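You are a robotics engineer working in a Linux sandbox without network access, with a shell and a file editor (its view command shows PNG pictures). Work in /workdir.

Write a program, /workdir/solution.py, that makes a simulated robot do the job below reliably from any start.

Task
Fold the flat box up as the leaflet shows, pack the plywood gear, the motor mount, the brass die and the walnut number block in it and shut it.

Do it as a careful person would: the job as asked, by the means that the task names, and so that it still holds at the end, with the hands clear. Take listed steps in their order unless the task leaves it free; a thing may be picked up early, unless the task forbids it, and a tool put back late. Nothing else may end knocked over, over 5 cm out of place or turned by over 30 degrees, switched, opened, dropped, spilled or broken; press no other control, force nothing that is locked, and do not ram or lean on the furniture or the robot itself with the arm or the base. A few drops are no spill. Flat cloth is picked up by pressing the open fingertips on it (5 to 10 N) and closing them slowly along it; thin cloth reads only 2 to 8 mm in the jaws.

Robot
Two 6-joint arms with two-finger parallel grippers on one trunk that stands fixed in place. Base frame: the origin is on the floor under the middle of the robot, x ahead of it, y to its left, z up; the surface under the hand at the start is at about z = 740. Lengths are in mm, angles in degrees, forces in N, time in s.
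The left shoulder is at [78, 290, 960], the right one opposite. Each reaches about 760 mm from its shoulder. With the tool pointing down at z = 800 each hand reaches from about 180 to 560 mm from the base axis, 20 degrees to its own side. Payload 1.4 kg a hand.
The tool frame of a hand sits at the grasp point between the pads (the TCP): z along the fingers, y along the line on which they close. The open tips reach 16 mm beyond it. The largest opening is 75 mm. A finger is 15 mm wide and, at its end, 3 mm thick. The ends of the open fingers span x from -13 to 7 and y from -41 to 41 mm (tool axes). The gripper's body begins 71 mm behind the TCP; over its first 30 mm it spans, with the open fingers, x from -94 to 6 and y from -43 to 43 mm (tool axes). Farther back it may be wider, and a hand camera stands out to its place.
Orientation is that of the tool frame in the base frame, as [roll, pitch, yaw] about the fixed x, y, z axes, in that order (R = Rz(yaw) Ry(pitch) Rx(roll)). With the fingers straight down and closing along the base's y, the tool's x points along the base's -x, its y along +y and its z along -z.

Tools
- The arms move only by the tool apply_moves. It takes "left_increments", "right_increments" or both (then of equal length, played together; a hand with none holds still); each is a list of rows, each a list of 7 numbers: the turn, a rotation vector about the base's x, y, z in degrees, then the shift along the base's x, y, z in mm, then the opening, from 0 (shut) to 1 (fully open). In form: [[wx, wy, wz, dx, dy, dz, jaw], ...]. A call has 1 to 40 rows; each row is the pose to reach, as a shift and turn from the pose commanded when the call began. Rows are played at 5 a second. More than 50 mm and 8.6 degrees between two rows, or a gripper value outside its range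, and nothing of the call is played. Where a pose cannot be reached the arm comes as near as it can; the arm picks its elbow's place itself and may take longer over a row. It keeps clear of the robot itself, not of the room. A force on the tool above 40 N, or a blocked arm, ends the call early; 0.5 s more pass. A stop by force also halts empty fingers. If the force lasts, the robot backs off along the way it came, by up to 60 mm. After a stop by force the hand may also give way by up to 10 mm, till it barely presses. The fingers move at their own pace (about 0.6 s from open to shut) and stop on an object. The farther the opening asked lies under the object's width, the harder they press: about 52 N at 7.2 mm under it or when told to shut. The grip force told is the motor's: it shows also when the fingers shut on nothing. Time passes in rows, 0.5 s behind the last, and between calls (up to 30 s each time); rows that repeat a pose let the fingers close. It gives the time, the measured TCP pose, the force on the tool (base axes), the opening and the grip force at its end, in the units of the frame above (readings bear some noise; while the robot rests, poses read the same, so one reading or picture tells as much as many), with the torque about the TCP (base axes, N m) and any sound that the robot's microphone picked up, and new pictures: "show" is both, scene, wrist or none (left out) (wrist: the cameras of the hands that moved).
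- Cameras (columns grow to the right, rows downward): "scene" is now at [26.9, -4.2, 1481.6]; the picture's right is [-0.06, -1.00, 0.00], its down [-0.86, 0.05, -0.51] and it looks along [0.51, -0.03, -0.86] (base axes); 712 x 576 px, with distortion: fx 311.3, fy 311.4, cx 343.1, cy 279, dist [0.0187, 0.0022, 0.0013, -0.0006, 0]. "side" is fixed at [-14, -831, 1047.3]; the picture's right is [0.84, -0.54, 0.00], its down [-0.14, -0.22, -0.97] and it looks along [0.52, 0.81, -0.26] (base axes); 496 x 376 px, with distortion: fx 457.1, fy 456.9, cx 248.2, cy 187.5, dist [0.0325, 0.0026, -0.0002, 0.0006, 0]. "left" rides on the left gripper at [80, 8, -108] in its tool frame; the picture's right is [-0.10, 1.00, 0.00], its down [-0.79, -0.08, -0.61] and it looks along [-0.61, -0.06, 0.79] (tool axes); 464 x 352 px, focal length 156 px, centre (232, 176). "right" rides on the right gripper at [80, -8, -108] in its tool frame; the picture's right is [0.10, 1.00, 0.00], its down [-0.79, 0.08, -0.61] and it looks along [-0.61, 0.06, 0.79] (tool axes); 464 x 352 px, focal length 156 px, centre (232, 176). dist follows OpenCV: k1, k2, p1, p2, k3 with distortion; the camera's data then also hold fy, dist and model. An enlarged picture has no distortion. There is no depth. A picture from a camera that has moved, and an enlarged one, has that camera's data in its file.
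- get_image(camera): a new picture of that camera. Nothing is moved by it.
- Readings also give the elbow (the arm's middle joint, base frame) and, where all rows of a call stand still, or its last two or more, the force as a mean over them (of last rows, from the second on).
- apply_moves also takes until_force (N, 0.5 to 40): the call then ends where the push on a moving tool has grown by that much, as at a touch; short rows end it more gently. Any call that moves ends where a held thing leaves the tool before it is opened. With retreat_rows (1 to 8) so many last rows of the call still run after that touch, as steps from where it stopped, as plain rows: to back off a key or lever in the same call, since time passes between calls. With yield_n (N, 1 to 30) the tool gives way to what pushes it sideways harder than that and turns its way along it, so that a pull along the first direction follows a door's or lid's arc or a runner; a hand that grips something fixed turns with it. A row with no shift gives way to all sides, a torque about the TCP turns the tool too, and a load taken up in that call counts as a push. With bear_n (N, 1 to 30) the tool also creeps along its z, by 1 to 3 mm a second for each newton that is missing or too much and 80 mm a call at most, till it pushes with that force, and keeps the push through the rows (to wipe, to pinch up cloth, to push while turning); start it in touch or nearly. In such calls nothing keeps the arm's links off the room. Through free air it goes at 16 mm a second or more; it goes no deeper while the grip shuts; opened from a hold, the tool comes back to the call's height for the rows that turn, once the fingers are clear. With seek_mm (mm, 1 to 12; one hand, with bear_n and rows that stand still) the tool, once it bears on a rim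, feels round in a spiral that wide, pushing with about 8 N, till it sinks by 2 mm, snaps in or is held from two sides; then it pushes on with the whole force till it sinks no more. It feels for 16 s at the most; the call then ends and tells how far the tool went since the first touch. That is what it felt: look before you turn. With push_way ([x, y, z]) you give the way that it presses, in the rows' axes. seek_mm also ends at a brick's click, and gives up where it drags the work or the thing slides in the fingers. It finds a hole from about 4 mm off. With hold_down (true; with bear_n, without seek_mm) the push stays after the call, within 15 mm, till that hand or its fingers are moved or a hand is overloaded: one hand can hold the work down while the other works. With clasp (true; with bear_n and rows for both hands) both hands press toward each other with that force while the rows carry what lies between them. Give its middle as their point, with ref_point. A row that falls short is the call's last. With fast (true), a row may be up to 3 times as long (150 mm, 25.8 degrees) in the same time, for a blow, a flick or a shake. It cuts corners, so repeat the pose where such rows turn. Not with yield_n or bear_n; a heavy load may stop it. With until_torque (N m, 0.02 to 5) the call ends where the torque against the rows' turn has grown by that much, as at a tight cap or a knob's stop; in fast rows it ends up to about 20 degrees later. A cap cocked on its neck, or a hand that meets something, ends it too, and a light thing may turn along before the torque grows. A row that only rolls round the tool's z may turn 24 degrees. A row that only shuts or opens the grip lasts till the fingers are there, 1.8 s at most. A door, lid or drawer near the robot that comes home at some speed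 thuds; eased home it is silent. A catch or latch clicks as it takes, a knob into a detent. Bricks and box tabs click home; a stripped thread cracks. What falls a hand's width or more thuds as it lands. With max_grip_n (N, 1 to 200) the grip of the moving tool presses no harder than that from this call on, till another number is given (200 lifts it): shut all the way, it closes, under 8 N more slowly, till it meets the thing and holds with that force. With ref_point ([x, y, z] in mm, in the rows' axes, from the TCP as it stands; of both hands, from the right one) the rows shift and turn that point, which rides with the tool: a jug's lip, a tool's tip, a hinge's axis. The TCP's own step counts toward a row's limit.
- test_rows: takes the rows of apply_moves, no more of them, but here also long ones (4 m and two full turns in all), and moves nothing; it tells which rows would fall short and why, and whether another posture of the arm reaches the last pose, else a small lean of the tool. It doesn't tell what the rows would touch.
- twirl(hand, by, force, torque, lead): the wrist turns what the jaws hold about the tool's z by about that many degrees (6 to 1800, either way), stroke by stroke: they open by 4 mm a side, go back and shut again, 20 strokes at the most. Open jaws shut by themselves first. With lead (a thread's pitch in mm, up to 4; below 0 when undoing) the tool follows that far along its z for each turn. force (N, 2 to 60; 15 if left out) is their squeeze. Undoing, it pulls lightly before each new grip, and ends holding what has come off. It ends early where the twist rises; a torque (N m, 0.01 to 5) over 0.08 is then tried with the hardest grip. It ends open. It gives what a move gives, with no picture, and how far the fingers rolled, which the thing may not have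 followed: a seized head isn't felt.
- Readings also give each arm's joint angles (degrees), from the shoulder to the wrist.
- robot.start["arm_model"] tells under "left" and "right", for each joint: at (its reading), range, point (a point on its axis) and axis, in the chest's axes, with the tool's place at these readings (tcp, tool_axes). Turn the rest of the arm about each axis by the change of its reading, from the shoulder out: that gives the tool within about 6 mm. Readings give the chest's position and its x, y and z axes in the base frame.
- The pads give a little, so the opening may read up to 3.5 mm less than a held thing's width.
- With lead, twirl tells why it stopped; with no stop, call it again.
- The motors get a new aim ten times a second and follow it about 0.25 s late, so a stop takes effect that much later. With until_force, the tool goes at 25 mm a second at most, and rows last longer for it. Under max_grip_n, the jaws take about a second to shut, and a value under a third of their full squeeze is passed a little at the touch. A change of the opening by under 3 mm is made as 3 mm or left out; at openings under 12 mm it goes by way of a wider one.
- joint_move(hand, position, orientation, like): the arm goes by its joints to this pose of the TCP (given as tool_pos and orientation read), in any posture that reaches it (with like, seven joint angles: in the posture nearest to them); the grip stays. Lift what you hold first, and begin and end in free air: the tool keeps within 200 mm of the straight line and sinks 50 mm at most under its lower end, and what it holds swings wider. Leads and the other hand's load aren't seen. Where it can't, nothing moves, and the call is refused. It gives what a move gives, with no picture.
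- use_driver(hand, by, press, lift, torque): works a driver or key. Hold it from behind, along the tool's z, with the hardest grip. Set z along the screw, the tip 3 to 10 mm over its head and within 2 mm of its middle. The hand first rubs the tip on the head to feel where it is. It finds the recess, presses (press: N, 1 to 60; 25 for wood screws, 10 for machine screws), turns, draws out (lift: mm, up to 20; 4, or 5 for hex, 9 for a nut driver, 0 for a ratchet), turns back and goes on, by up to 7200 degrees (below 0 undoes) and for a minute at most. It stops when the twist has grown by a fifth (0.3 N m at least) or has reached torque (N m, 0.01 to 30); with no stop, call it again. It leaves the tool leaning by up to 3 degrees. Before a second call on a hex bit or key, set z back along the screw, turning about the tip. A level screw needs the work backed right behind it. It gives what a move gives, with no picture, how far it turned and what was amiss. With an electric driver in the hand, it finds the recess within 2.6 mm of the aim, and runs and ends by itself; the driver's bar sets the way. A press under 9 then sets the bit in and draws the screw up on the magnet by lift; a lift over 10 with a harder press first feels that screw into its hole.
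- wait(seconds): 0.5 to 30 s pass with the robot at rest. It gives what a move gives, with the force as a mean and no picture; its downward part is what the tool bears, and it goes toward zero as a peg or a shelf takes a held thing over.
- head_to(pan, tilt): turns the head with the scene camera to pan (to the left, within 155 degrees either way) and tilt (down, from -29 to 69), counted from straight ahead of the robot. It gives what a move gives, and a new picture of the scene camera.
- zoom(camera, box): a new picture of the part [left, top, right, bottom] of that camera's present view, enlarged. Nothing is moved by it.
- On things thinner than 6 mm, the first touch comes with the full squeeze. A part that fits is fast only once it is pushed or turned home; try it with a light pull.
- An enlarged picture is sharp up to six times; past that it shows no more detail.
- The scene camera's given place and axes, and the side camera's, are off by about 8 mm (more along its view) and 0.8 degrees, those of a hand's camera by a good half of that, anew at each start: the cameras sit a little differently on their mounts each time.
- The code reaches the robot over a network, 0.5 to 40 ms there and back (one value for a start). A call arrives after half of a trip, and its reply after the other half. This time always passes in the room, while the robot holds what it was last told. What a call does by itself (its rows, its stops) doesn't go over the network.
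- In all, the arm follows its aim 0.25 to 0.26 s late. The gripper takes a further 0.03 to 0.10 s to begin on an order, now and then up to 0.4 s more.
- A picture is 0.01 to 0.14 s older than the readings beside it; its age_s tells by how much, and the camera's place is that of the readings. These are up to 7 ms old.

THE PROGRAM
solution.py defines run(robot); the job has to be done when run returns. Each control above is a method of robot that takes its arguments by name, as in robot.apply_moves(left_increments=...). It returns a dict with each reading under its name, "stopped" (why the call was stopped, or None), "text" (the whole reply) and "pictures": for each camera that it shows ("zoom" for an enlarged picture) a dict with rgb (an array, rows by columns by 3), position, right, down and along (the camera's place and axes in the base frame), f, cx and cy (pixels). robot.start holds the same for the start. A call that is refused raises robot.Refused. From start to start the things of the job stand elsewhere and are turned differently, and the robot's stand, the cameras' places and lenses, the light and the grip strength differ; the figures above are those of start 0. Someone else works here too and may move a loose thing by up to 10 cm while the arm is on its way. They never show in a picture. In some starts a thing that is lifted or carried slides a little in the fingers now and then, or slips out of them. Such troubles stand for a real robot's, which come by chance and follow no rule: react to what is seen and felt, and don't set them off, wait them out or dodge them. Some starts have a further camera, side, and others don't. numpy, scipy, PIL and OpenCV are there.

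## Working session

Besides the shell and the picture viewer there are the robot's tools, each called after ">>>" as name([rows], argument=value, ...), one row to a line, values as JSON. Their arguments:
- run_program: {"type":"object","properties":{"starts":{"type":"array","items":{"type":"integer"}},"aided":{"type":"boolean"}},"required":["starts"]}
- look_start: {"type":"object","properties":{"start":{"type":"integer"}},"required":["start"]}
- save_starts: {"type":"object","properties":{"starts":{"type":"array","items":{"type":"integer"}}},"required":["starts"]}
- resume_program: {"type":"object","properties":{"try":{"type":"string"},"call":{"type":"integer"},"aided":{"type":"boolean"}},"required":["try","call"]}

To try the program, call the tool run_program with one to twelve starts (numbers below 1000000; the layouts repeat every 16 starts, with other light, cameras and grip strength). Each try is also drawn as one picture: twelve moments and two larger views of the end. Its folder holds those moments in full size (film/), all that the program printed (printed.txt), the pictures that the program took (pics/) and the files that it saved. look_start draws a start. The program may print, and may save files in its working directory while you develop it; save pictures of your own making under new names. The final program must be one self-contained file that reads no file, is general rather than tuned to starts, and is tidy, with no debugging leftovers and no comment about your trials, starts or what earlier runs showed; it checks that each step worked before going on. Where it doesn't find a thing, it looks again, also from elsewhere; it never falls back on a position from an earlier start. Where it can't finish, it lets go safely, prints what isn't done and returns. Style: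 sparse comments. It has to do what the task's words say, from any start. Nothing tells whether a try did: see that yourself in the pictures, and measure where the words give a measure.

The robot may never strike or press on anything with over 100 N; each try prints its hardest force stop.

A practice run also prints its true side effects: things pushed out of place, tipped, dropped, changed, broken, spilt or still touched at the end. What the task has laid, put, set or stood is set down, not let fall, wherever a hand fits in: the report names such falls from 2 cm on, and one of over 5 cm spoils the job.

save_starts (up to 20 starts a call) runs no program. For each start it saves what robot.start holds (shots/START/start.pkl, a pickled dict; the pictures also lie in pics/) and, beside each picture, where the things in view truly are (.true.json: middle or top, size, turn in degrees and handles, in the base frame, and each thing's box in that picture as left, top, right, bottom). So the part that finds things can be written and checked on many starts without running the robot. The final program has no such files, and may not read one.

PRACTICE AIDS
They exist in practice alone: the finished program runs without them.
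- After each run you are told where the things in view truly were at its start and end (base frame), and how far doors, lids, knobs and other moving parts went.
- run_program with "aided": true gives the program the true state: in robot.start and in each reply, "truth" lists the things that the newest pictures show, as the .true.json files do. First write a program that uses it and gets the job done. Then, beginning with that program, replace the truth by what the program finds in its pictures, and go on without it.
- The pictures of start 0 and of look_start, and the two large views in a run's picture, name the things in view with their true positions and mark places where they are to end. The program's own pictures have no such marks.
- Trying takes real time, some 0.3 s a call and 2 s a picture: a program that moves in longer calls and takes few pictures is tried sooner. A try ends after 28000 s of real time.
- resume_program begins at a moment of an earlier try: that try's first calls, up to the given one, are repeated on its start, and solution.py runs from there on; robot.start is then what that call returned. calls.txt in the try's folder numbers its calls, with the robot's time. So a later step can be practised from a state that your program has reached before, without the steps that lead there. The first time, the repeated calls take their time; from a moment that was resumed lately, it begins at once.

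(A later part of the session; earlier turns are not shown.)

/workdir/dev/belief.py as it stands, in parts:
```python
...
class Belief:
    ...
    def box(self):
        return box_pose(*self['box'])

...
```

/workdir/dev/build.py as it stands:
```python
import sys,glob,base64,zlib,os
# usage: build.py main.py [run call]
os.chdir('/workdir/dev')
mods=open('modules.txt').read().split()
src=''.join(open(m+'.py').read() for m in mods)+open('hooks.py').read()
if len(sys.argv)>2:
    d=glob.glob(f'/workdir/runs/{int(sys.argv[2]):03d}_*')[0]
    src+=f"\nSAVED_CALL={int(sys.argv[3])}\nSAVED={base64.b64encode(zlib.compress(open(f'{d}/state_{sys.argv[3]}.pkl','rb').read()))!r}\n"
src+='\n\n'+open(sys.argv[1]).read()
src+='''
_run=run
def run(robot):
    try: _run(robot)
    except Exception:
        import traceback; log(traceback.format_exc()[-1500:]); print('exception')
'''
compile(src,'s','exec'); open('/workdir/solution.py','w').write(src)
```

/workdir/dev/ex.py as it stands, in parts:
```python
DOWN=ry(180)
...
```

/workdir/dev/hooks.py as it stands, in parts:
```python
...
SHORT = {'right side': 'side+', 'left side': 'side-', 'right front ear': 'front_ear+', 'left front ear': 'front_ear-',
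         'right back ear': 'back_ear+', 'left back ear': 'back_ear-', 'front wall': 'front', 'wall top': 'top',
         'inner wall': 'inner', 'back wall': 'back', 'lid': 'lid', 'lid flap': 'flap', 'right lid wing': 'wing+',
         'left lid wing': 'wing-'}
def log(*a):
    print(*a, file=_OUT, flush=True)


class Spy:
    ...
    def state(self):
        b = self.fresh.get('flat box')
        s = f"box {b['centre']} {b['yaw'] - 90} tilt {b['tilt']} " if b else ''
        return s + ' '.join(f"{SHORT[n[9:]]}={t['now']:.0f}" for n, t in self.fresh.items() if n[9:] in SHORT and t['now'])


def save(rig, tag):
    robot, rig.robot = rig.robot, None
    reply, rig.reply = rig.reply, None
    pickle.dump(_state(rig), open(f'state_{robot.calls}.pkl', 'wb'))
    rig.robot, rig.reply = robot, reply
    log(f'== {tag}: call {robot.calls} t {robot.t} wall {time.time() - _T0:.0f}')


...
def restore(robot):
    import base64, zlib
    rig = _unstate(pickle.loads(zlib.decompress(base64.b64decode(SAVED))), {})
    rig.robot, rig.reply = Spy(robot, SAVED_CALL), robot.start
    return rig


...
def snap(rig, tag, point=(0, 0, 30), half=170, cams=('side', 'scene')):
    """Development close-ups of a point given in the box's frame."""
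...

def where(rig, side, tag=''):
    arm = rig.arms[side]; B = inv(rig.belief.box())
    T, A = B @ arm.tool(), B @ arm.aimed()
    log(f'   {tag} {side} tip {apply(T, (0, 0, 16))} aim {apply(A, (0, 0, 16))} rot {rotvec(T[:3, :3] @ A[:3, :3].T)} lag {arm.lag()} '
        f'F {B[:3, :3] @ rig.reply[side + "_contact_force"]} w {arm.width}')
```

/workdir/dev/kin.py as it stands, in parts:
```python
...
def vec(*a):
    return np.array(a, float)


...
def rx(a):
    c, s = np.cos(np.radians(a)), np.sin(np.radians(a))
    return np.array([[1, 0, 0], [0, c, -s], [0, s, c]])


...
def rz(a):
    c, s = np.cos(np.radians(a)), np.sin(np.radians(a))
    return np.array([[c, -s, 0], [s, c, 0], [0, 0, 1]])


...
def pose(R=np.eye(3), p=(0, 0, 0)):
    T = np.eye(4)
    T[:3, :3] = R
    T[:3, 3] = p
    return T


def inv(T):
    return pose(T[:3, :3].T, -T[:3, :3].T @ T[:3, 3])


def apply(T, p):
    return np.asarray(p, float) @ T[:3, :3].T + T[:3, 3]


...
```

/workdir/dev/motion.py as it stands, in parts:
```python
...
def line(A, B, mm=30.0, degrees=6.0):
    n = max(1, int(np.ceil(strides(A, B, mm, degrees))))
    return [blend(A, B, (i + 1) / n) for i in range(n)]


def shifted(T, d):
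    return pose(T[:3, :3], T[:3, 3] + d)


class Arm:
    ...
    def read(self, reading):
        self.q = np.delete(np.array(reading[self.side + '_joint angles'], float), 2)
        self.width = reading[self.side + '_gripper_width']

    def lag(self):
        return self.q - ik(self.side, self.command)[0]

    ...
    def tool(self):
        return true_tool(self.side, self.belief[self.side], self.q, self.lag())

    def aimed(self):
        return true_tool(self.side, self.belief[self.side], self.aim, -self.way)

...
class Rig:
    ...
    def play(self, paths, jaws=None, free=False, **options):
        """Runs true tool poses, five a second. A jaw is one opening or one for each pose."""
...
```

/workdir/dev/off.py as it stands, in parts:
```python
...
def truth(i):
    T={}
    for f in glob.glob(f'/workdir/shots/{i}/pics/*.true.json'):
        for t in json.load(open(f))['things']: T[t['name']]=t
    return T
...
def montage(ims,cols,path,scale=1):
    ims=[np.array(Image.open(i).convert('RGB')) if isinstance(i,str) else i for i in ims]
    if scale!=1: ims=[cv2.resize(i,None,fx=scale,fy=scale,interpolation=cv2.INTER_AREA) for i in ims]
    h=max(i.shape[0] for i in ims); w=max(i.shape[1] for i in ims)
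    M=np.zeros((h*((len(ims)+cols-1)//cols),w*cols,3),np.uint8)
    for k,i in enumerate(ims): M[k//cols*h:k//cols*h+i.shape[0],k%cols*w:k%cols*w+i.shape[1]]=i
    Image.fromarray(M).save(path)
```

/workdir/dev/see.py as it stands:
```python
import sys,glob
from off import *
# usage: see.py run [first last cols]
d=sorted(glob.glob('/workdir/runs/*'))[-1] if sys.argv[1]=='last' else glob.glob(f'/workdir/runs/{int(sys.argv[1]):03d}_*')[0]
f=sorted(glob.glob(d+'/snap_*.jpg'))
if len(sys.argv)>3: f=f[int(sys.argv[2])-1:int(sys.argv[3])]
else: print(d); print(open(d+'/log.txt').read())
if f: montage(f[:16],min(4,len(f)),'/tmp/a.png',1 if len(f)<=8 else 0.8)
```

```bash
cd /workdir/dev; cat e3.py e4.py e5.py off.py lib.py; ls /workdir /workdir/runs /workdir/start0 /workdir/start0/pics; python3 see.py last
```

```text
DOWN=ry(180)
def tip_pose(R,p): return pose(R,np.asarray(p,float)-R@vec(0,0,16))
def run(robot):
    robot=Spy(robot); rig=Rig(robot); bel=rig.belief
    v=rig.view('scene',robot.start['pictures']['scene'])
    bel.x[62:65]=find_blank(v)[0]
    log(bel.observe(v),bel['box'])
    for side in SIGN: log(bel.observe(rig.view(side,robot.start['pictures'][side]),(24,14,8,4,3)),bel['box'])
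    rng=np.random.default_rng(2)
    park={'left':pose(DOWN,[300,330,950]),'right':pose(rz(-40)@DOWN,[270,-390,960])}
    for side in ('right','left'):
        rig.play({OTHER[side]:rig.joint_line(OTHER[side],park[OTHER[side]])},free=True)
        if side=='left': log('scene',bel.observe(rig.picture('scene')))
        P=[]; B=bel.box()
        while len(P)<10:
            p=apply(B,[rng.uniform(-20,160),rng.uniform(-60,130),rng.uniform(60,150)])
            if p[0]<290: continue
            az=np.degrees(np.arctan2(*(p-arm_root(side))[1::-1]))
            R=rz(az)@ry(rng.uniform(-35,15))@rx(rng.uniform(-25,25))@rz(rng.uniform(-90,90))@DOWN
            T=pose(R,p); q,m=ik(side,T)
            if m<8 or q[2]<35: continue
            pts=apply(T,[[90,0,-118],[-95,0,-50],[-44,0,-166]])
            if pts[:,0].min()<215 or apply(inv(B),pts)[:,1].min()<-110: continue
            if np.dot(unit(B[:3,3]-apply(T,[80,0,-108])),R@[-.61,0,.79])<0.75: continue
            P.append((q[5],T))
        P.sort(key=lambda a:a[0]); P=P[::2]+P[1::2][::-1]
        for _,T in P:
            rig.play({side:rig.joint_line(side,T)+[T]},free=True)
            a=rig.arms[side]; before=a.tool(); v=rig.picture(side); n=bel.observe(v,(16,8,4,3))
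            log(side,'track',before[:3,3]-T[:3,3],'corr',a.tool()[:3,3]-before[:3,3],n,round(v.surprise),bel['box'])
    for side in SIGN: log(side,bel[side].round(2).tolist())
    save(rig,'calibrated')
DOWN=ry(180)
def tip_pose(R,p): return pose(R,np.asarray(p,float)-R@vec(0,0,16))
def run(robot):
    rig=restore(robot); bel=rig.belief; L,Rt=rig.arms['left'],rig.arms['right']
    B=bel.box()
    RL=rz(180)@DOWN
    for v,z in ((138,-2),(132,-2),(128,-1.5),(128,-.5),(128,.5),(128,1.5),(128,3),(128,5),(128,8)):
        rig.play({'left':[B@tip_pose(RL,(45,v,z))]*2}); where(rig,'left','in')
        if z in (-.5,3,8): snap(rig,f'in {z}',cams=('left',))
    def arc(a,r): return B@tip_pose(RL,(45,86.5+r*np.cos(np.radians(a))+3,r*np.sin(np.radians(a))))
    prev=10
    for a in (30,60,90,130):
        rig.play({'left':[arc(b,np.interp(b,[0,45,90],[40,40,38])) for b in np.arange(prev+5,a+1,5)]}); where(rig,'left',f'arc {a}'); prev=a
        snap(rig,f'arc {a}',(0,100,20),110,('scene',))
    rig.play({'left':line(L.aimed(),shifted(L.aimed(),(0,0,70)),15)})
    snap(rig,'off',(0,100,20),200,('scene',))
    rig.robot.wait(seconds=10)
    snap(rig,'off 10s',(0,100,20),200,('scene',))
    save(rig,'side+')
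DOWN=ry(180)
def tip_pose(R,p): return pose(R,np.asarray(p,float)-R@vec(0,0,16))
import re
def run(robot):
    rig=restore(robot); rng=np.random.default_rng(0); out=[]
    def row(side,T,jaw):
        C=rig.arms[side].command
        return np.r_[rotvec(T[:3,:3]@C[:3,:3].T),T[:3,3]-C[:3,3],jaw].tolist()
    def rand(side,p):
        az=np.degrees(np.arctan2(*(p-arm_root(side))[1::-1]))
        return pose(rz(az)@ry(rng.uniform(-35,25))@rx(rng.uniform(-30,30))@rz(rng.uniform(-100,100))@DOWN,p)
    rig.play({'left':rig.joint_line('left',pose(DOWN,[380,200,900])),'right':rig.joint_line('right',pose(DOWN,[380,-250,900]))},jaws={'left':0,'right':0})
    n=0
    while n<120:
        if n<50:
            side=rng.choice(list(SIGN)); T=rand(side,vec(340,-SIGN[side]*rng.uniform(30,200),rng.uniform(755,800)))
            paths={side:np.array([shifted(T,(-5*i,0,0)) for i in range(36)])}
            q,m=many_ik(side,paths[side]); gap=trunk_gap(arm_balls(side,q,0))
        else:
            c=vec(rng.uniform(330,430),rng.uniform(-150,50),rng.uniform(760,800))
            A=rand('left',c+(rng.uniform(-80,80),140,0)); Bq=rand('right',c+(0,-100,0))
            paths={'left':np.array([shifted(A,(0,-6*i,0)) for i in range(36)]),'right':np.array([Bq]*36)}
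            q,m=many_ik('left',paths['left']); q2,m2=many_ik('right',paths['right']); m=np.minimum(m,m2)
            b1,b2=arm_balls('left',q,0),arm_balls('right',q2,0); gap=arms_gap(b1,b2)
            if min(trunk_gap(b1).min(),trunk_gap(b2).min())<35: continue
        if gap[0]<45 or gap.min()>-5 or m[:np.argmax(gap<-5)+1].min()<4: continue
        r=robot.test_rows(**{s+'_increments':[row(s,T,0) for T in P] for s,P in paths.items()})
        n+=1; out.append((paths,r['text'],gap))
    pickle.dump(out,open('tests.pkl','wb'))
import json,pickle,glob
import numpy as np, cv2
from PIL import Image
def start(i): return pickle.load(open(f'/workdir/shots/{i}/start.pkl','rb'))
def truth(i):
    T={}
    for f in glob.glob(f'/workdir/shots/{i}/pics/*.true.json'):
        for t in json.load(open(f))['things']: T[t['name']]=t
    return T
def loadpic(path):
    p=json.load(open(path.replace('.png','.json')))
    p={k:(np.array(v) if isinstance(v,list) else v) for k,v in p.items()}
    p['rgb']=np.array(Image.open(path).convert('RGB'))
    return p
def proj(p,X):
    X=np.asarray(X,float)-p['position']
    z=X@p['along']; x=X@p['right']/z; y=X@p['down']/z
    if 'dist' in p:
        k1,k2,p1,p2,k3=p['dist']; r2=x*x+y*y; g=1+k1*r2+k2*r2**2+k3*r2**3
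        x,y=x*g+2*p1*x*y+p2*(r2+2*x*x), y*g+p1*(r2+2*y*y)+2*p2*x*y
    u=np.stack([p['f']*x+p['cx'],p.get('fy',p['f'])*y+p['cy']],-1)
    u[z<1]=-1e4
    return u
def rect(p,X):
    u=proj(p,X).astype(np.float32)
    return cv2.remap(p['rgb'],u[...,0],u[...,1],cv2.INTER_LINEAR)
def montage(ims,cols,path,scale=1):
    ims=[np.array(Image.open(i).convert('RGB')) if isinstance(i,str) else i for i in ims]
    if scale!=1: ims=[cv2.resize(i,None,fx=scale,fy=scale,interpolation=cv2.INTER_AREA) for i in ims]
    h=max(i.shape[0] for i in ims); w=max(i.shape[1] for i in ims)
    M=np.zeros((h*((len(ims)+cols-1)//cols),w*cols,3),np.uint8)
    for k,i in enumerate(ims): M[k//cols*h:k//cols*h+i.shape[0],k%cols*w:k%cols*w+i.shape[1]]=i
    Image.fromarray(M).save(path)
import sys; sys.path.insert(0,'/workdir/dev')
from off import *
for _f in open('/workdir/dev/modules.txt').read().split():
    exec(compile(open(f'/workdir/dev/{_f}.py').read(),_f+'.py','exec'))
np.set_printoptions(precision=2,suppress=True,linewidth=200)
def overlay(view,poses,k=2,gain=1.4,found=True):
    im=cv2.resize(np.clip(view.rgb*gain,0,255).astype(np.uint8),None,fx=k,fy=k,interpolation=cv2.INTER_CUBIC)
    for n,T in poses.items():
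        c=outline(n,CARD/2)
        for a,b in zip(c,np.roll(c,-1,0)):
            X=apply(inv(view.T)@T,np.linspace(a,b,8)); X=X[X[:,2]>20]
            if len(X)>1: cv2.polylines(im,[np.int32(((view.pixels(X)+.5)*k-.5)*16)],False,(255,0,0),1,cv2.LINE_AA,4)
    if found:
      for n,(rim,nor,seen) in getattr(view,'found',{}).items():
        for s in seen: cv2.circle(im,tuple(np.int32(((s+.5)*k-.5)*16)),24,(0,255,0),-1,cv2.LINE_AA,4)
    return im
/workdir:
dev
pics
runs
shots
solution.py
start0

/workdir/runs:
002_start14
003_start14
004_start11
005_start0
006_start14
007_start14
008_start14
009_start14
010_start14

/workdir/start0:
pics

/workdir/start0/pics:
000_left.json
000_left.png
000_right.json
000_right.png
000_scene.json
000_scene.png
000_side.json
000_side.png
/workdir/runs/010_start14
   in left tip [ 43.6 144.9  -1.9] aim [ 45. 138.  -2.] rot [ 1.4  0.5 -0.1] lag [ 0.3 -1.6  1.5  0.2  0.5  0.7] F [0.3 4.3 2.5] w 0.0
   in left tip [ 43.5 143.5  -1.8] aim [ 45. 132.  -2.] rot [ 2.5  0.5 -0.1] lag [ 0.3 -1.6  1.5  1.2  0.5  0.7] F [0.1 4.3 1.8] w 0.0
   in left tip [ 43.3 140.3  -1.8] aim [ 45.  128.   -1.5] rot [ 2.8  0.5 -0.1] lag [ 0.3 -1.4  1.4  1.5  0.5  0.7] F [-0.5  4.9  2.7] w 0.0
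   in left tip [ 43.3 139.   -2.1] aim [ 45.  128.   -0.5] rot [ 2.6  0.5 -0.1] lag [0.3 2.  1.3 1.2 0.5 0.7] F [-0.4  2.6 -1.9] w 0.0
   [1] in -0.5 left: box [325.0, -154.0, 741.0] 33.0 tilt 0 side+=0
   in left tip [ 43.3 139.1  -1.5] aim [ 45.  128.    0.5] rot [ 2.6  0.5 -0.1] lag [0.3 2.  1.3 1.1 0.5 0.7] F [-1.   2.2 -1.5] w 0.0
   in left tip [ 43.3 139.1  -1.5] aim [ 45.  128.    1.5] rot [ 2.6  0.5 -0.1] lag [0.3 2.1 1.4 0.9 0.5 0.7] F [-0.5  1.5 -1.9] w 0.0
   in left tip [ 43.3 138.8  -1.1] aim [ 45. 128.   3.] rot [ 2.6  0.5 -0.1] lag [0.4 2.3 1.3 0.8 0.5 0.7] F [ 0.6  1.4 -2. ] w 0.0
   [2] in 3 left: box [325.0, -154.0, 741.0] 33.0 tilt 0 side+=1
   in left tip [ 43.2 138.5  -0.1] aim [ 45. 128.   5.] rot [ 2.6  0.5 -0.2] lag [0.4 2.5 1.3 0.6 0.5 0.6] F [ 1.3  1.7 -2.7] w 0.0
   in left tip [ 43.7 132.5   8.2] aim [ 45. 128.   8.] rot [ 1.5  0.5 -0.2] lag [0.3 2.  0.7 0.6 0.5 0.6] F [ 1.2  0.4 -1.5] w 0.0
   [3] in 8 left: box [325.0, -154.0, 741.0] 33.0 tilt 0 side+=1
   arc 30 left tip [ 43.2 124.3  18.5] aim [ 45.  124.1  20. ] rot [ 0.4  0.6 -0.3] lag [ 0.3  2.1  1.  -0.7  0.5  0.6] F [-0.8  0.1 -1.3] w 0.0
   [4] arc 30 scene: box [325.0, -154.0, 741.0] 33.0 tilt 0 side+=1
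   arc 60 left tip [ 42.7 109.3  33.1] aim [ 45.  109.2  34.1] rot [ 0.   0.5 -0.4] lag [ 0.4 -1.5  1.6 -1.2  0.6  0.6] F [0.3 4.1 0.2] w 0.0
   [5] arc 60 scene: box [325.0, -154.0, 741.0] 33.0 tilt 0 side+=1
   arc 90 left tip [41.6 90.  36.1] aim [45.  89.5 38. ] rot [ 0.2  0.6 -0.3] lag [ 0.5 -1.4  1.5 -1.2  0.5  0.8] F [0.8 4.2 1. ] w 0.0
   [6] arc 90 scene: box [325.0, -154.0, 741.0] 33.0 tilt 0 side+=1
   arc 130 left tip [42.6 64.8 28.6] aim [45.  65.1 29.1] rot [ 0.1  0.6 -0.2] lag [ 0.4 -1.4  1.2 -0.8  0.5  0.8] F [-0.7  4.7 -0.6] w 0.0
   [7] arc 130 scene: box [325.0, -154.0, 741.0] 33.0 tilt 0 side+=1
   [8] off scene: box [325.0, -154.0, 741.0] 33.0 tilt 0 side+=1
   [9] off 10s scene: box [325.0, -154.0, 741.0] 33.0 tilt 0 side+=1
== side+: call 80 t 114.1 wall 81
```

View /tmp/a.png

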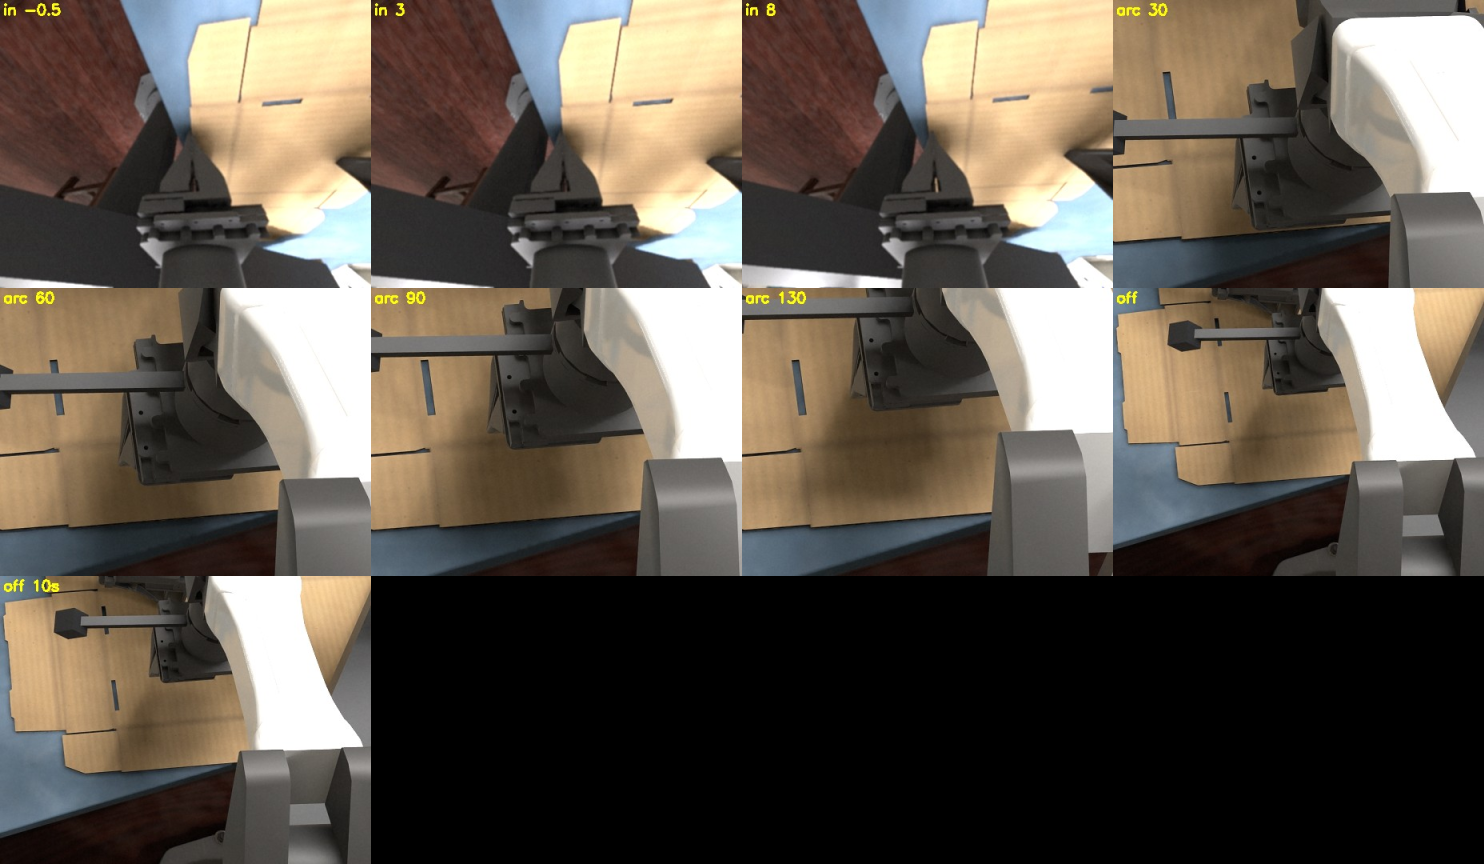

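```bash
cd /workdir/dev; python3 -c "
from off import *
montage(['/workdir/start0/pics/000_scene.png','/workdir/start0/pics/000_side.png','/workdir/start0/pics/000_left.png','/workdir/start0/pics/000_right.png'],2,'/tmp/a.png')
import json
T=truth(14)
for k,v in T.items(): print(json.dumps(v)[:420])
"; ls /workdir/runs/002_start14 /workdir/runs/002_start14/pics | head -40; ls /workdir/pics
```

```text
{"name": "flat box", "centre": [325.0, -154.0, 741.0], "size": [173.0, 163.0, 3.0], "yaw": 123.0, "tilt": 0, "foot_top_z": [740.0, 743.0], "box": [0, 138, 38, 190]}
{"name": "plywood gear", "centre": [702.0, 155.0, 749.0], "size": [51.0, 50.0, 18.0], "yaw": 101.0, "tilt": 0, "foot_top_z": [740.0, 758.0]}
{"name": "flat box inside", "top": [324.0, -155.0, 743.0], "size": [146.0, 126.0], "yaw": 123.0}
{"name": "motor mount", "centre": [558.0, -33.0, 748.0], "size": [56.0, 40.0, 16.0], "yaw": 109.0, "tilt": 0, "foot_top_z": [740.0, 756.0], "box": [79, 205, 104, 220]}
{"name": "brass die", "centre": [504.0, 60.0, 748.0], "size": [34.0, 34.0, 16.0], "yaw": 18.0, "tilt": 0, "foot_top_z": [740.0, 756.0], "box": [103, 193, 118, 204]}
{"name": "walnut number block", "centre": [713.0, -9.0, 749.0], "size": [58.0, 36.0, 18.0], "yaw": 27.0, "tilt": 0, "foot_top_z": [740.0, 758.0], "box": [113, 231, 133, 244]}
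{"name": "flat box right side", "centre": [264.0, -60.0, 741.0], "moves": "turns", "axis": [0.84, 0.55, 0.0], "pivot": [278.0, -82.0, 741.0], "now": -0.0, "shut_open": [90.0, 0.0], "box": [0, 119, 44, 156]}
{"name": "flat box back wall", "centre": [236.0, -213.0, 741.0], "moves": "turns", "axis": [-0.55, 0.84, 0.0], "pivot": [257.0, -199.0, 741.0], "now": -0.0, "shut_open": [90.0, 0.0]}
{"name": "flat box front wall", "centre": [415.0, -96.0, 741.0], "moves": "turns", "axis": [0.55, -0.84, 0.0], "pivot": [394.0, -110.0, 741.0], "now": -0.0, "shut_open": [90.0, 0.0], "box": [16, 157, 62, 200]}
{"name": "flat box right back ear", "centre": [175.0, -119.0, 741.0], "handles": [[159.0, -134.0, 741.0]], "moves": "turns", "axis": [-0.55, 0.84, 0.0], "pivot": [198.0, -103.0, 741.0], "now": 0.0, "shut_open": [90.0, 0.0]}
{"name": "flat box right front ear", "centre": [354.0, -2.0, 741.0], "handles": [[376.0, 7.0, 741.0]], "moves": "turns", "axis": [0.55, -0.84, 0.0], "pivot": [329.0, -17.0, 741.0], "now": -0.0, "shut_open": [90.0, 0.0], "box": [36, 145, 71, 171]}
{"name": "flat box left side", "centre": [387.0, -248.0, 741.0], "moves": "turns", "axis": [-0.84, -0.55, 0.0], "pivot": [373.0, -227.0, 741.0], "now": 0.0, "shut_open": [90.0, 0.0], "box": [0, 184, 14, 198]}
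{"name": "flat box wall top", "centre": [439.0, -80.0, 741.0], "moves": "turns", "axis": [0.55, -0.84, 0.0], "pivot": [436.0, -82.0, 741.0], "now": -0.0, "shut_open": [90.0, 0.0], "box": [39, 170, 65, 200]}
{"name": "flat box inner wall", "centre": [463.0, -64.0, 741.0], "handles": [[478.0, -55.0, 741.0]], "moves": "turns", "axis": [0.55, -0.84, 0.0], "pivot": [442.0, -78.0, 741.0], "now": -0.0, "shut_open": [90.0, 0.0], "box": [42, 172, 84, 208]}
{"name": "flat box left back ear", "centre": [297.0, -306.0, 741.0], "handles": [[273.0, -310.0, 741.0]], "moves": "turns", "axis": [-0.55, 0.84, 0.0], "pivot": [322.0, -291.0, 741.0], "now": 0.0, "shut_open": [90.0, 0.0]}
{"name": "flat box left front ear", "centre": [477.0, -189.0, 741.0], "handles": [[490.0, -168.0, 741.0]], "moves": "turns", "axis": [0.55, -0.84, 0.0], "pivot": [453.0, -206.0, 741.0], "now": -0.0, "shut_open": [90.0, 0.0], "box": [10, 190, 41, 206]}
/workdir/runs/002_start14:
film
film.png
pics
printed.txt
solution.py

/workdir/runs/002_start14/pics:
000_left.json
000_left.png
000_right.json
000_right.png
000_scene.json
000_scene.png
000_side.json
000_side.png
```

View /tmp/a.png

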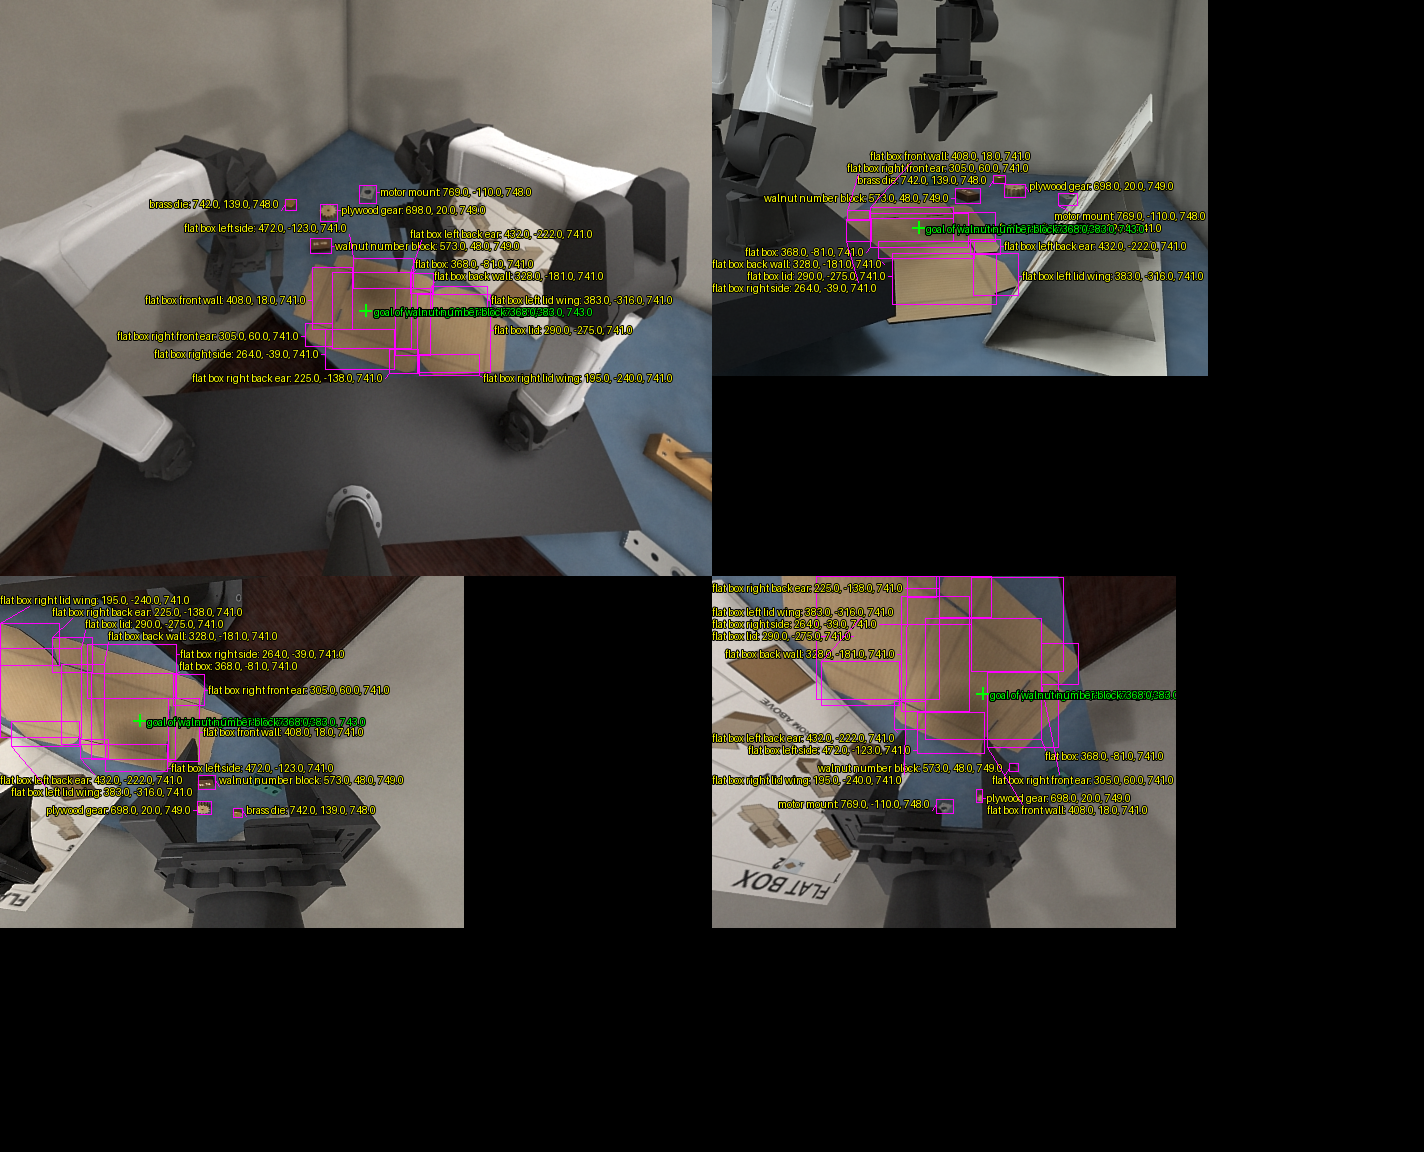

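```bash
cd /workdir/dev; python3 - <<'E'
import re
s=open('hooks.py').read()
s=s.replace('''def where(rig, side, tag=''):
    arm = rig.arms[side]; B = inv(rig.belief.box())
''','''_DATA = []


def where(rig, side, tag=''):
    arm = rig.arms[side]; B = inv(rig.belief.box())
    _DATA.append((side, arm.q, arm.lag(), rig.reply[side + '_contact_force'], rig.reply[side + '_wrist_torque']))
    pickle.dump(_DATA, open('data.pkl', 'wb'))
''')
s=s.replace("""f"{SHORT[n[9:]]}={t['now']:.0f}\"""","""f"{SHORT[n[9:]]}={t['now']:.1f}\"""")
s+='''

def peek(rig, tag='', cam='scene'):
    rig.robot.get_image(camera=cam)
    log('   *', tag, rig.robot.state())
'''
open('hooks.py','w').write(s)
E
cat ex.py - > e6.py <<'E'
def run(robot):
    rig=restore(robot); bel=rig.belief; L,Rt=rig.arms['left'],rig.arms['right']
    B=bel.box()
    rig.play({'left':line(L.aimed(),shifted(L.aimed(),(0,0,20)),15)})
    W=30
    def P(v,z,roll,w=W):
        R=rx(-roll)@rz(180)@DOWN
        return B@pose(R,vec(45,v,z)-R@vec(0,-w/2,16))
    roll=20
    rig.play({'left':line(L.aimed(),P(146,15,roll),15)},jaws={'left':W/75})
    for v,z in ((144,2),(144,-1.5),(130,-1.5),(115,-1.5),(115,1),(115,3),(115,5),(115,8),(114,12),(112,16)):
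        rig.play({'left':[P(v,z,roll)]*2}); where(rig,'left',f'in {v} {z}')
        if v<120: snap(rig,f'in {v} {z}',cams=('left',))
    save(rig,'lifted')
    for v,z in ((110,22),(105,28),(95,32)):
        rig.play({'left':[P(v,z,roll)]*2}); where(rig,'left',f'in {v} {z}')
        snap(rig,f'in {v} {z}',cams=('left',))
    snap(rig,'end',(0,100,20),200,('side',))
    save(rig,'lifted2')
E
python3 build.py e6.py 9 55
```

```text
(no output)
```

>>> resume_program(try="009_start14", call=55, aided=true)

```text
start 14: the program ran to its end; ended at 100 s after 27 calls; force stops 0; side effects: parts box is still touched; picture: runs/011_start14/film.png
truly, at the start (base frame, mm): flat box middle [325.0, -154.0, 741.0], turned 123.0 degrees; plywood gear middle [702.0, 155.0, 749.0], turned 101.0 degrees; flat box inside top [324.0, -155.0, 743.0], turned 123.0 degrees; motor mount middle [558.0, -33.0, 748.0], turned 109.0 degrees; brass die middle [504.0, 60.0, 748.0], turned 18.0 degrees; walnut number block middle [713.0, -9.0, 749.0], turned 27.0 degrees; flat box right side middle [264.0, -60.0, 741.0], turned to -0.0 degrees (shut 90.0, open 0.0); flat box back wall middle [236.0, -213.0, 741.0], turned to -0.0 degrees (shut 90.0, open 0.0); flat box front wall middle [415.0, -96.0, 741.0], turned to -0.0 degrees (shut 90.0, open 0.0); flat box right back ear middle [175.0, -119.0, 741.0], turned to 0.0 degrees (shut 90.0, open 0.0); flat box right front ear middle [354.0, -2.0, 741.0], turned to -0.0 degrees (shut 90.0, open 0.0); flat box left side middle [387.0, -248.0, 741.0], turned to 0.0 degrees (shut 90.0, open 0.0); flat box wall top middle [439.0, -80.0, 741.0], turned to -0.0 degrees (shut 90.0, open 0.0); flat box inner wall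 middle [463.0, -64.0, 741.0], turned to -0.0 degrees (shut 90.0, open 0.0); flat box left back ear middle [297.0, -306.0, 741.0], turned to 0.0 degrees (shut 90.0, open 0.0); flat box left front ear middle [477.0, -189.0, 741.0], turned to -0.0 degrees (shut 90.0, open 0.0)
truly, at the end (base frame, mm): flat box middle [326.0, -154.0, 741.0], turned 123.0 degrees; plywood gear middle [702.0, 155.0, 749.0], turned 101.0 degrees; flat box inside top [324.0, -155.0, 743.0], turned 123.0 degrees; motor mount middle [558.0, -33.0, 748.0], turned 109.0 degrees; brass die middle [504.0, 60.0, 748.0], turned 18.0 degrees; walnut number block middle [713.0, -9.0, 749.0], turned 27.0 degrees; flat box left side middle [387.0, -248.0, 742.0], turned to 0.0 degrees (shut 90.0, open 0.0); flat box right side middle [264.0, -60.0, 742.0], turned to 0.0 degrees (shut 90.0, open 0.0); flat box right front ear middle [354.0, -2.0, 742.0], turned to 0.0 degrees (shut 90.0, open 0.0); flat box back wall middle [236.0, -213.0, 741.0], turned to 0.0 degrees (shut 90.0, open 0.0); flat box left back ear middle [297.0, -306.0, 742.0], turned to 0.0 degrees (shut 90.0, open 0.0); flat box front wall middle [415.0, -96.0, 742.0], turned to 0.0 degrees (shut 90.0, open 0.0); flat box left front ear middle [477.0, -189.0, 742.0], turned to 0.0 degrees (shut 90.0, open 0.0); flat box wall top middle [440.0, -80.0, 742.0], turned to -0.0 degrees (shut 90.0, open 0.0); flat box inner wall middle [463.0, -64.0, 742.0], turned to -0.0 degrees (shut 90.0, open 0.0); flat box right back ear middle [175.0, -119.0, 741.0], turned to 0.0 degrees (shut 90.0, open 0.0)
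truly, parts that move: flat box right side turns from 90 (shut) to 0 (open) degrees: -0 at the start, -0 to -0 on the way, 0 at the end; flat box back wall turns from 90 (shut) to 0 (open) degrees: -0 at the start, -0 to -0 on the way, 0 at the end; flat box front wall turns from 90 (shut) to 0 (open) degrees: -0 at the start, -0 to -0 on the way, 0 at the end; flat box right back ear turns from 90 (shut) to 0 (open) degrees: 0 at the start, 0 to 0 on the way, 0 at the end; flat box right front ear turns from 90 (shut) to 0 (open) degrees: -0 at the start, -0 to -0 on the way, 0 at the end; flat box left side turns from 90 (shut) to 0 (open) degrees: 0 at the start, 0 to 0 on the way, 0 at the end; flat box wall top turns from 90 (shut) to 0 (open) degrees: -0 at the start, -0 to -0 on the way, -0 at the end; flat box inner wall turns from 90 (shut) to 0 (open) degrees: -0 at the start, -0 to -0 on the way, -0 at the end
```

```bash
cd /workdir/dev; python3 see.py last
```

```text
/workdir/runs/011_start14
   in 144 2 left tip [ 47.5 131.6   5.3] aim [ 45.  129.9   7.1] rot [ 0.3 -0.3  0.8] lag [-0.3 -0.9  1.3  0.8 -0.7 -0.4] F [0.4 2.6 1.3] w 29.9
   in 144 -1.5 left tip [ 46.9 129.8   4.6] aim [ 45.  129.9   3.6] rot [-0.1 -0.3  0.9] lag [-0.2 -1.3 -0.8  1.  -0.6 -0.2] F [0.3 0.6 2.8] w 29.9
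   in 130 -1.5 left tip [ 46.7 129.    3.3] aim [ 45.  115.9   3.6] rot [ 2.8 -0.6  0.7] lag [ 0.5 -1.9  1.3  2.3 -0.5  1.5] F [-2.7  7.2  7.4] w 30.3
   in 115 -1.5 left tip [ 46.7 128.2   2.4] aim [ 45.  100.9   3.6] rot [ 5.7 -0.8  0.7] lag [ 0.5 -2.6  1.8  5.4 -0.4  1.5] F [-2.5  9.2 11.3] w 30.3
   [1] in 115 -1.5 left: box [325.0, -154.0, 741.0] 33.0 tilt 0 
   in 115 1 left tip [ 48.5 122.    4.4] aim [ 45.  100.9   6.1] rot [ 4.6 -0.7  0.6] lag [ 0.2  0.8  1.5  4.1 -0.5  1.1] F [-1.2  5.1  0.4] w 30.3
   [2] in 115 1 left: box [326.0, -154.0, 741.0] 33.0 tilt 0 
   in 115 3 left tip [ 48.9 122.1   4.4] aim [ 45.  100.9   8.1] rot [ 4.6 -0.8  0.7] lag [ 0.3  1.2  1.5  3.8 -0.4  1.2] F [-0.2  4.7 -0.4] w 30.3
   [3] in 115 3 left: box [326.0, -154.0, 741.0] 33.0 tilt 0 
   in 115 5 left tip [ 48.9 121.7   4.7] aim [ 45.  100.9  10.1] rot [ 4.6 -0.8  0.6] lag [ 0.3  1.5  1.5  3.5 -0.4  1.1] F [-0.7  2.9  2.3] w 30.3
   [4] in 115 5 left: box [326.0, -154.0, 741.0] 33.0 tilt 0 
   in 115 8 left tip [ 48.2 105.2  11.4] aim [ 45.  100.9  13.1] rot [ 1.3 -0.8  0.2] lag [ 0.3  1.9  1.   0.2 -0.4  0.7] F [-0.1 -0.9 -1.4] w 29.9
   [5] in 115 8 left: box [326.0, -154.0, 741.0] 33.0 tilt 0 
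   in 114 12 left tip [47.8 99.5 17.2] aim [45.  99.9 17.1] rot [ 0.2 -0.8  0.2] lag [ 0.3  1.8  0.9 -0.7 -0.4  0.8] F [-1.1  0.3 -2.5] w 29.9
   [6] in 114 12 left: box [326.0, -154.0, 741.0] 33.0 tilt 0 
   in 112 16 left tip [48.6 96.4 21.2] aim [45.  97.9 21.1] rot [ 0.  -0.8  0.2] lag [ 0.2  2.   0.9 -0.9 -0.4  0.7] F [-0.4  0.1 -2.2] w 29.9
   [7] in 112 16 left: box [326.0, -154.0, 741.0] 33.0 tilt 0 
== lifted: call 74 t 97.3 wall 23
   in 110 22 left tip [48.3 93.8 28.1] aim [45.  95.9 27.1] rot [-0.1 -0.8  0.2] lag [ 0.2  1.9  0.8 -0.9 -0.4  0.7] F [-0.1  0.4 -1.4] w 29.9
   [8] in 110 22 left: box [326.0, -154.0, 741.0] 33.0 tilt 0 
   in 105 28 left tip [48.  89.7 34.3] aim [45.  90.9 33.1] rot [ 0.  -0.8  0.2] lag [ 0.3  1.8  0.9 -0.8 -0.4  0.7] F [-0.3  0.7 -1.5] w 29.9
   [9] in 105 28 left: box [326.0, -154.0, 741.0] 33.0 tilt 0 
   in 95 32 left tip [47.8 78.1 39.9] aim [45.  80.9 37.1] rot [-0.2 -1.   0. ] lag [ 0.3 -1.3  0.8 -0.8 -0.3  0.6] F [-0.3  2.4 -0.2] w 29.9
   [10] in 95 32 left: box [326.0, -154.0, 741.0] 33.0 tilt 0 
   [11] end side: box [326.0, -154.0, 741.0] 33.0 tilt 0 
== lifted2: call 82 t 100.3 wall 31
```

View /tmp/a.png

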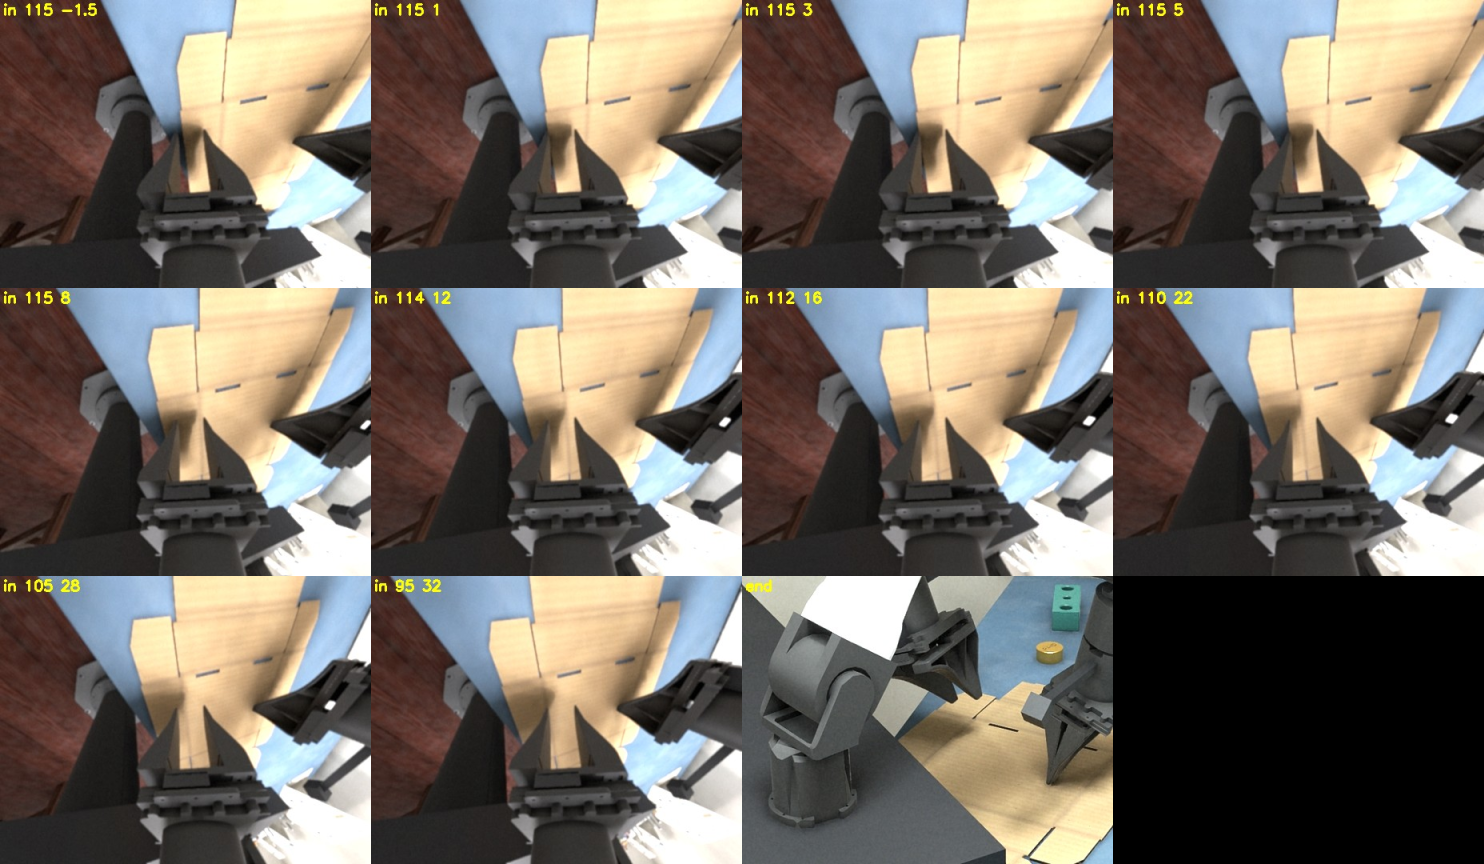

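```bash
cd /workdir/dev; cat ex.py - > e6.py <<'E'
def run(robot):
    rig=restore(robot); bel=rig.belief; L,Rt=rig.arms['left'],rig.arms['right']
    B=bel.box()
    def P(v,z,roll,w):
        R=rx(-roll)@rz(180)@DOWN
        return B@pose(R,vec(45,v,z)-R@vec(0,-w/2,16))
    def outer(tag):
        T=inv(B)@L.tool(); log('      outer',apply(T,(0,-L.width/2,16))); where(rig,'left',tag)
    roll=8
    rig.play({'left':line(L.aimed(),P(141,15,roll,70),15)},jaws={'left':70/75})
    for v,z in ((141,2),(141,-2.5)):
        rig.play({'left':[P(v,z,roll,70)]*2}); outer(f'in {v} {z}')
    for w in (60,50,40):
        rig.play({'left':[P(141,-2.5,roll,70)]*2},jaws={'left':w/75}); outer(f'jaw {w}')
    snap(rig,f'shut',cams=('left',))
    for v,z in ((140,0),(139,2),(138,4),(137,6),(136,9),(135,12),(134,16)):
        rig.play({'left':[P(v,z,roll,70)]*2}); outer(f'in {v} {z}')
        snap(rig,f'in {v} {z}',cams=('left',))
    save(rig,'lifted')
    for v,z in ((131,22),(127,28),(121,34)):
        rig.play({'left':[P(v,z,roll,70)]*2}); outer(f'in {v} {z}')
        snap(rig,f'in {v} {z}',cams=('left',))
    snap(rig,'end',(0,100,20),200,('side',))
    save(rig,'lifted2')
E
python3 build.py e6.py 11 82
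```

```text
(no output)
```

>>> resume_program(try="011_start14", call=82, aided=true)

```text
start 14: the program ran to its end; ended at 117 s after 29 calls; force stops 0; side effects: parts box is still touched; picture: runs/012_start14/film.png
truly, at the start (base frame, mm): flat box middle [325.0, -154.0, 741.0], turned 123.0 degrees; plywood gear middle [702.0, 155.0, 749.0], turned 101.0 degrees; flat box inside top [324.0, -155.0, 743.0], turned 123.0 degrees; motor mount middle [558.0, -33.0, 748.0], turned 109.0 degrees; brass die middle [504.0, 60.0, 748.0], turned 18.0 degrees; walnut number block middle [713.0, -9.0, 749.0], turned 27.0 degrees; flat box right side middle [264.0, -60.0, 741.0], turned to -0.0 degrees (shut 90.0, open 0.0); flat box back wall middle [236.0, -213.0, 741.0], turned to -0.0 degrees (shut 90.0, open 0.0); flat box front wall middle [415.0, -96.0, 741.0], turned to -0.0 degrees (shut 90.0, open 0.0); flat box right back ear middle [175.0, -119.0, 741.0], turned to 0.0 degrees (shut 90.0, open 0.0); flat box right front ear middle [354.0, -2.0, 741.0], turned to -0.0 degrees (shut 90.0, open 0.0); flat box left side middle [387.0, -248.0, 741.0], turned to 0.0 degrees (shut 90.0, open 0.0); flat box wall top middle [439.0, -80.0, 741.0], turned to -0.0 degrees (shut 90.0, open 0.0); flat box inner wall middle [463.0, -64.0, 741.0], turned to -0.0 degrees (shut 90.0, open 0.0); flat box left back ear middle [297.0, -306.0, 741.0], turned to 0.0 degrees (shut 90.0, open 0.0); flat box left front ear middle [477.0, -189.0, 741.0], turned to -0.0 degrees (shut 90.0, open 0.0)
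truly, at the end (base frame, mm): flat box middle [326.0, -154.0, 741.0], turned 123.0 degrees; plywood gear middle [702.0, 155.0, 749.0], turned 101.0 degrees; flat box inside top [324.0, -155.0, 743.0], turned 123.0 degrees; motor mount middle [558.0, -33.0, 748.0], turned 109.0 degrees; brass die middle [504.0, 60.0, 748.0], turned 18.0 degrees; walnut number block middle [713.0, -9.0, 749.0], turned 27.0 degrees; flat box left side middle [387.0, -248.0, 742.0], turned to 0.1 degrees (shut 90.0, open 0.0); flat box right side middle [264.0, -60.0, 742.0], turned to 1.3 degrees (shut 90.0, open 0.0); flat box right front ear middle [355.0, -2.0, 742.0], turned to 0.0 degrees (shut 90.0, open 0.0); flat box back wall middle [236.0, -213.0, 741.0], turned to 0.0 degrees (shut 90.0, open 0.0); flat box left back ear middle [297.0, -306.0, 742.0], turned to 0.0 degrees (shut 90.0, open 0.0); flat box front wall middle [416.0, -96.0, 742.0], turned to 0.0 degrees (shut 90.0, open 0.0); flat box left front ear middle [477.0, -190.0, 742.0], turned to 0.0 degrees (shut 90.0, open 0.0); flat box wall top middle [440.0, -80.0, 742.0], turned to -0.0 degrees (shut 90.0, open 0.0); flat box right back ear middle [175.0, -119.0, 742.0], turned to 0.0 degrees (shut 90.0, open 0.0); flat box inner wall middle [464.0, -64.0, 742.0], turned to -0.0 degrees (shut 90.0, open 0.0)
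truly, parts that move: flat box right side turns from 90 (shut) to 0 (open) degrees: -0 at the start, -0 to 1.4 on the way, 1.3 at the end; flat box back wall turns from 90 (shut) to 0 (open) degrees: -0 at the start, -0 to -0 on the way, 0 at the end; flat box front wall turns from 90 (shut) to 0 (open) degrees: -0 at the start, -0 to -0 on the way, 0 at the end; flat box right back ear turns from 90 (shut) to 0 (open) degrees: 0 at the start, 0 to 0 on the way, 0 at the end; flat box right front ear turns from 90 (shut) to 0 (open) degrees: -0 at the start, -0 to -0 on the way, 0 at the end; flat box left side turns from 90 (shut) to 0 (open) degrees: 0 at the start, 0 to 0.1 on the way, 0.1 at the end; flat box wall top turns from 90 (shut) to 0 (open) degrees: -0 at the start, -0 to -0 on the way, -0 at the end; flat box inner wall turns from 90 (shut) to 0 (open) degrees: -0 at the start, -0 to -0 on the way, -0 at the end
```

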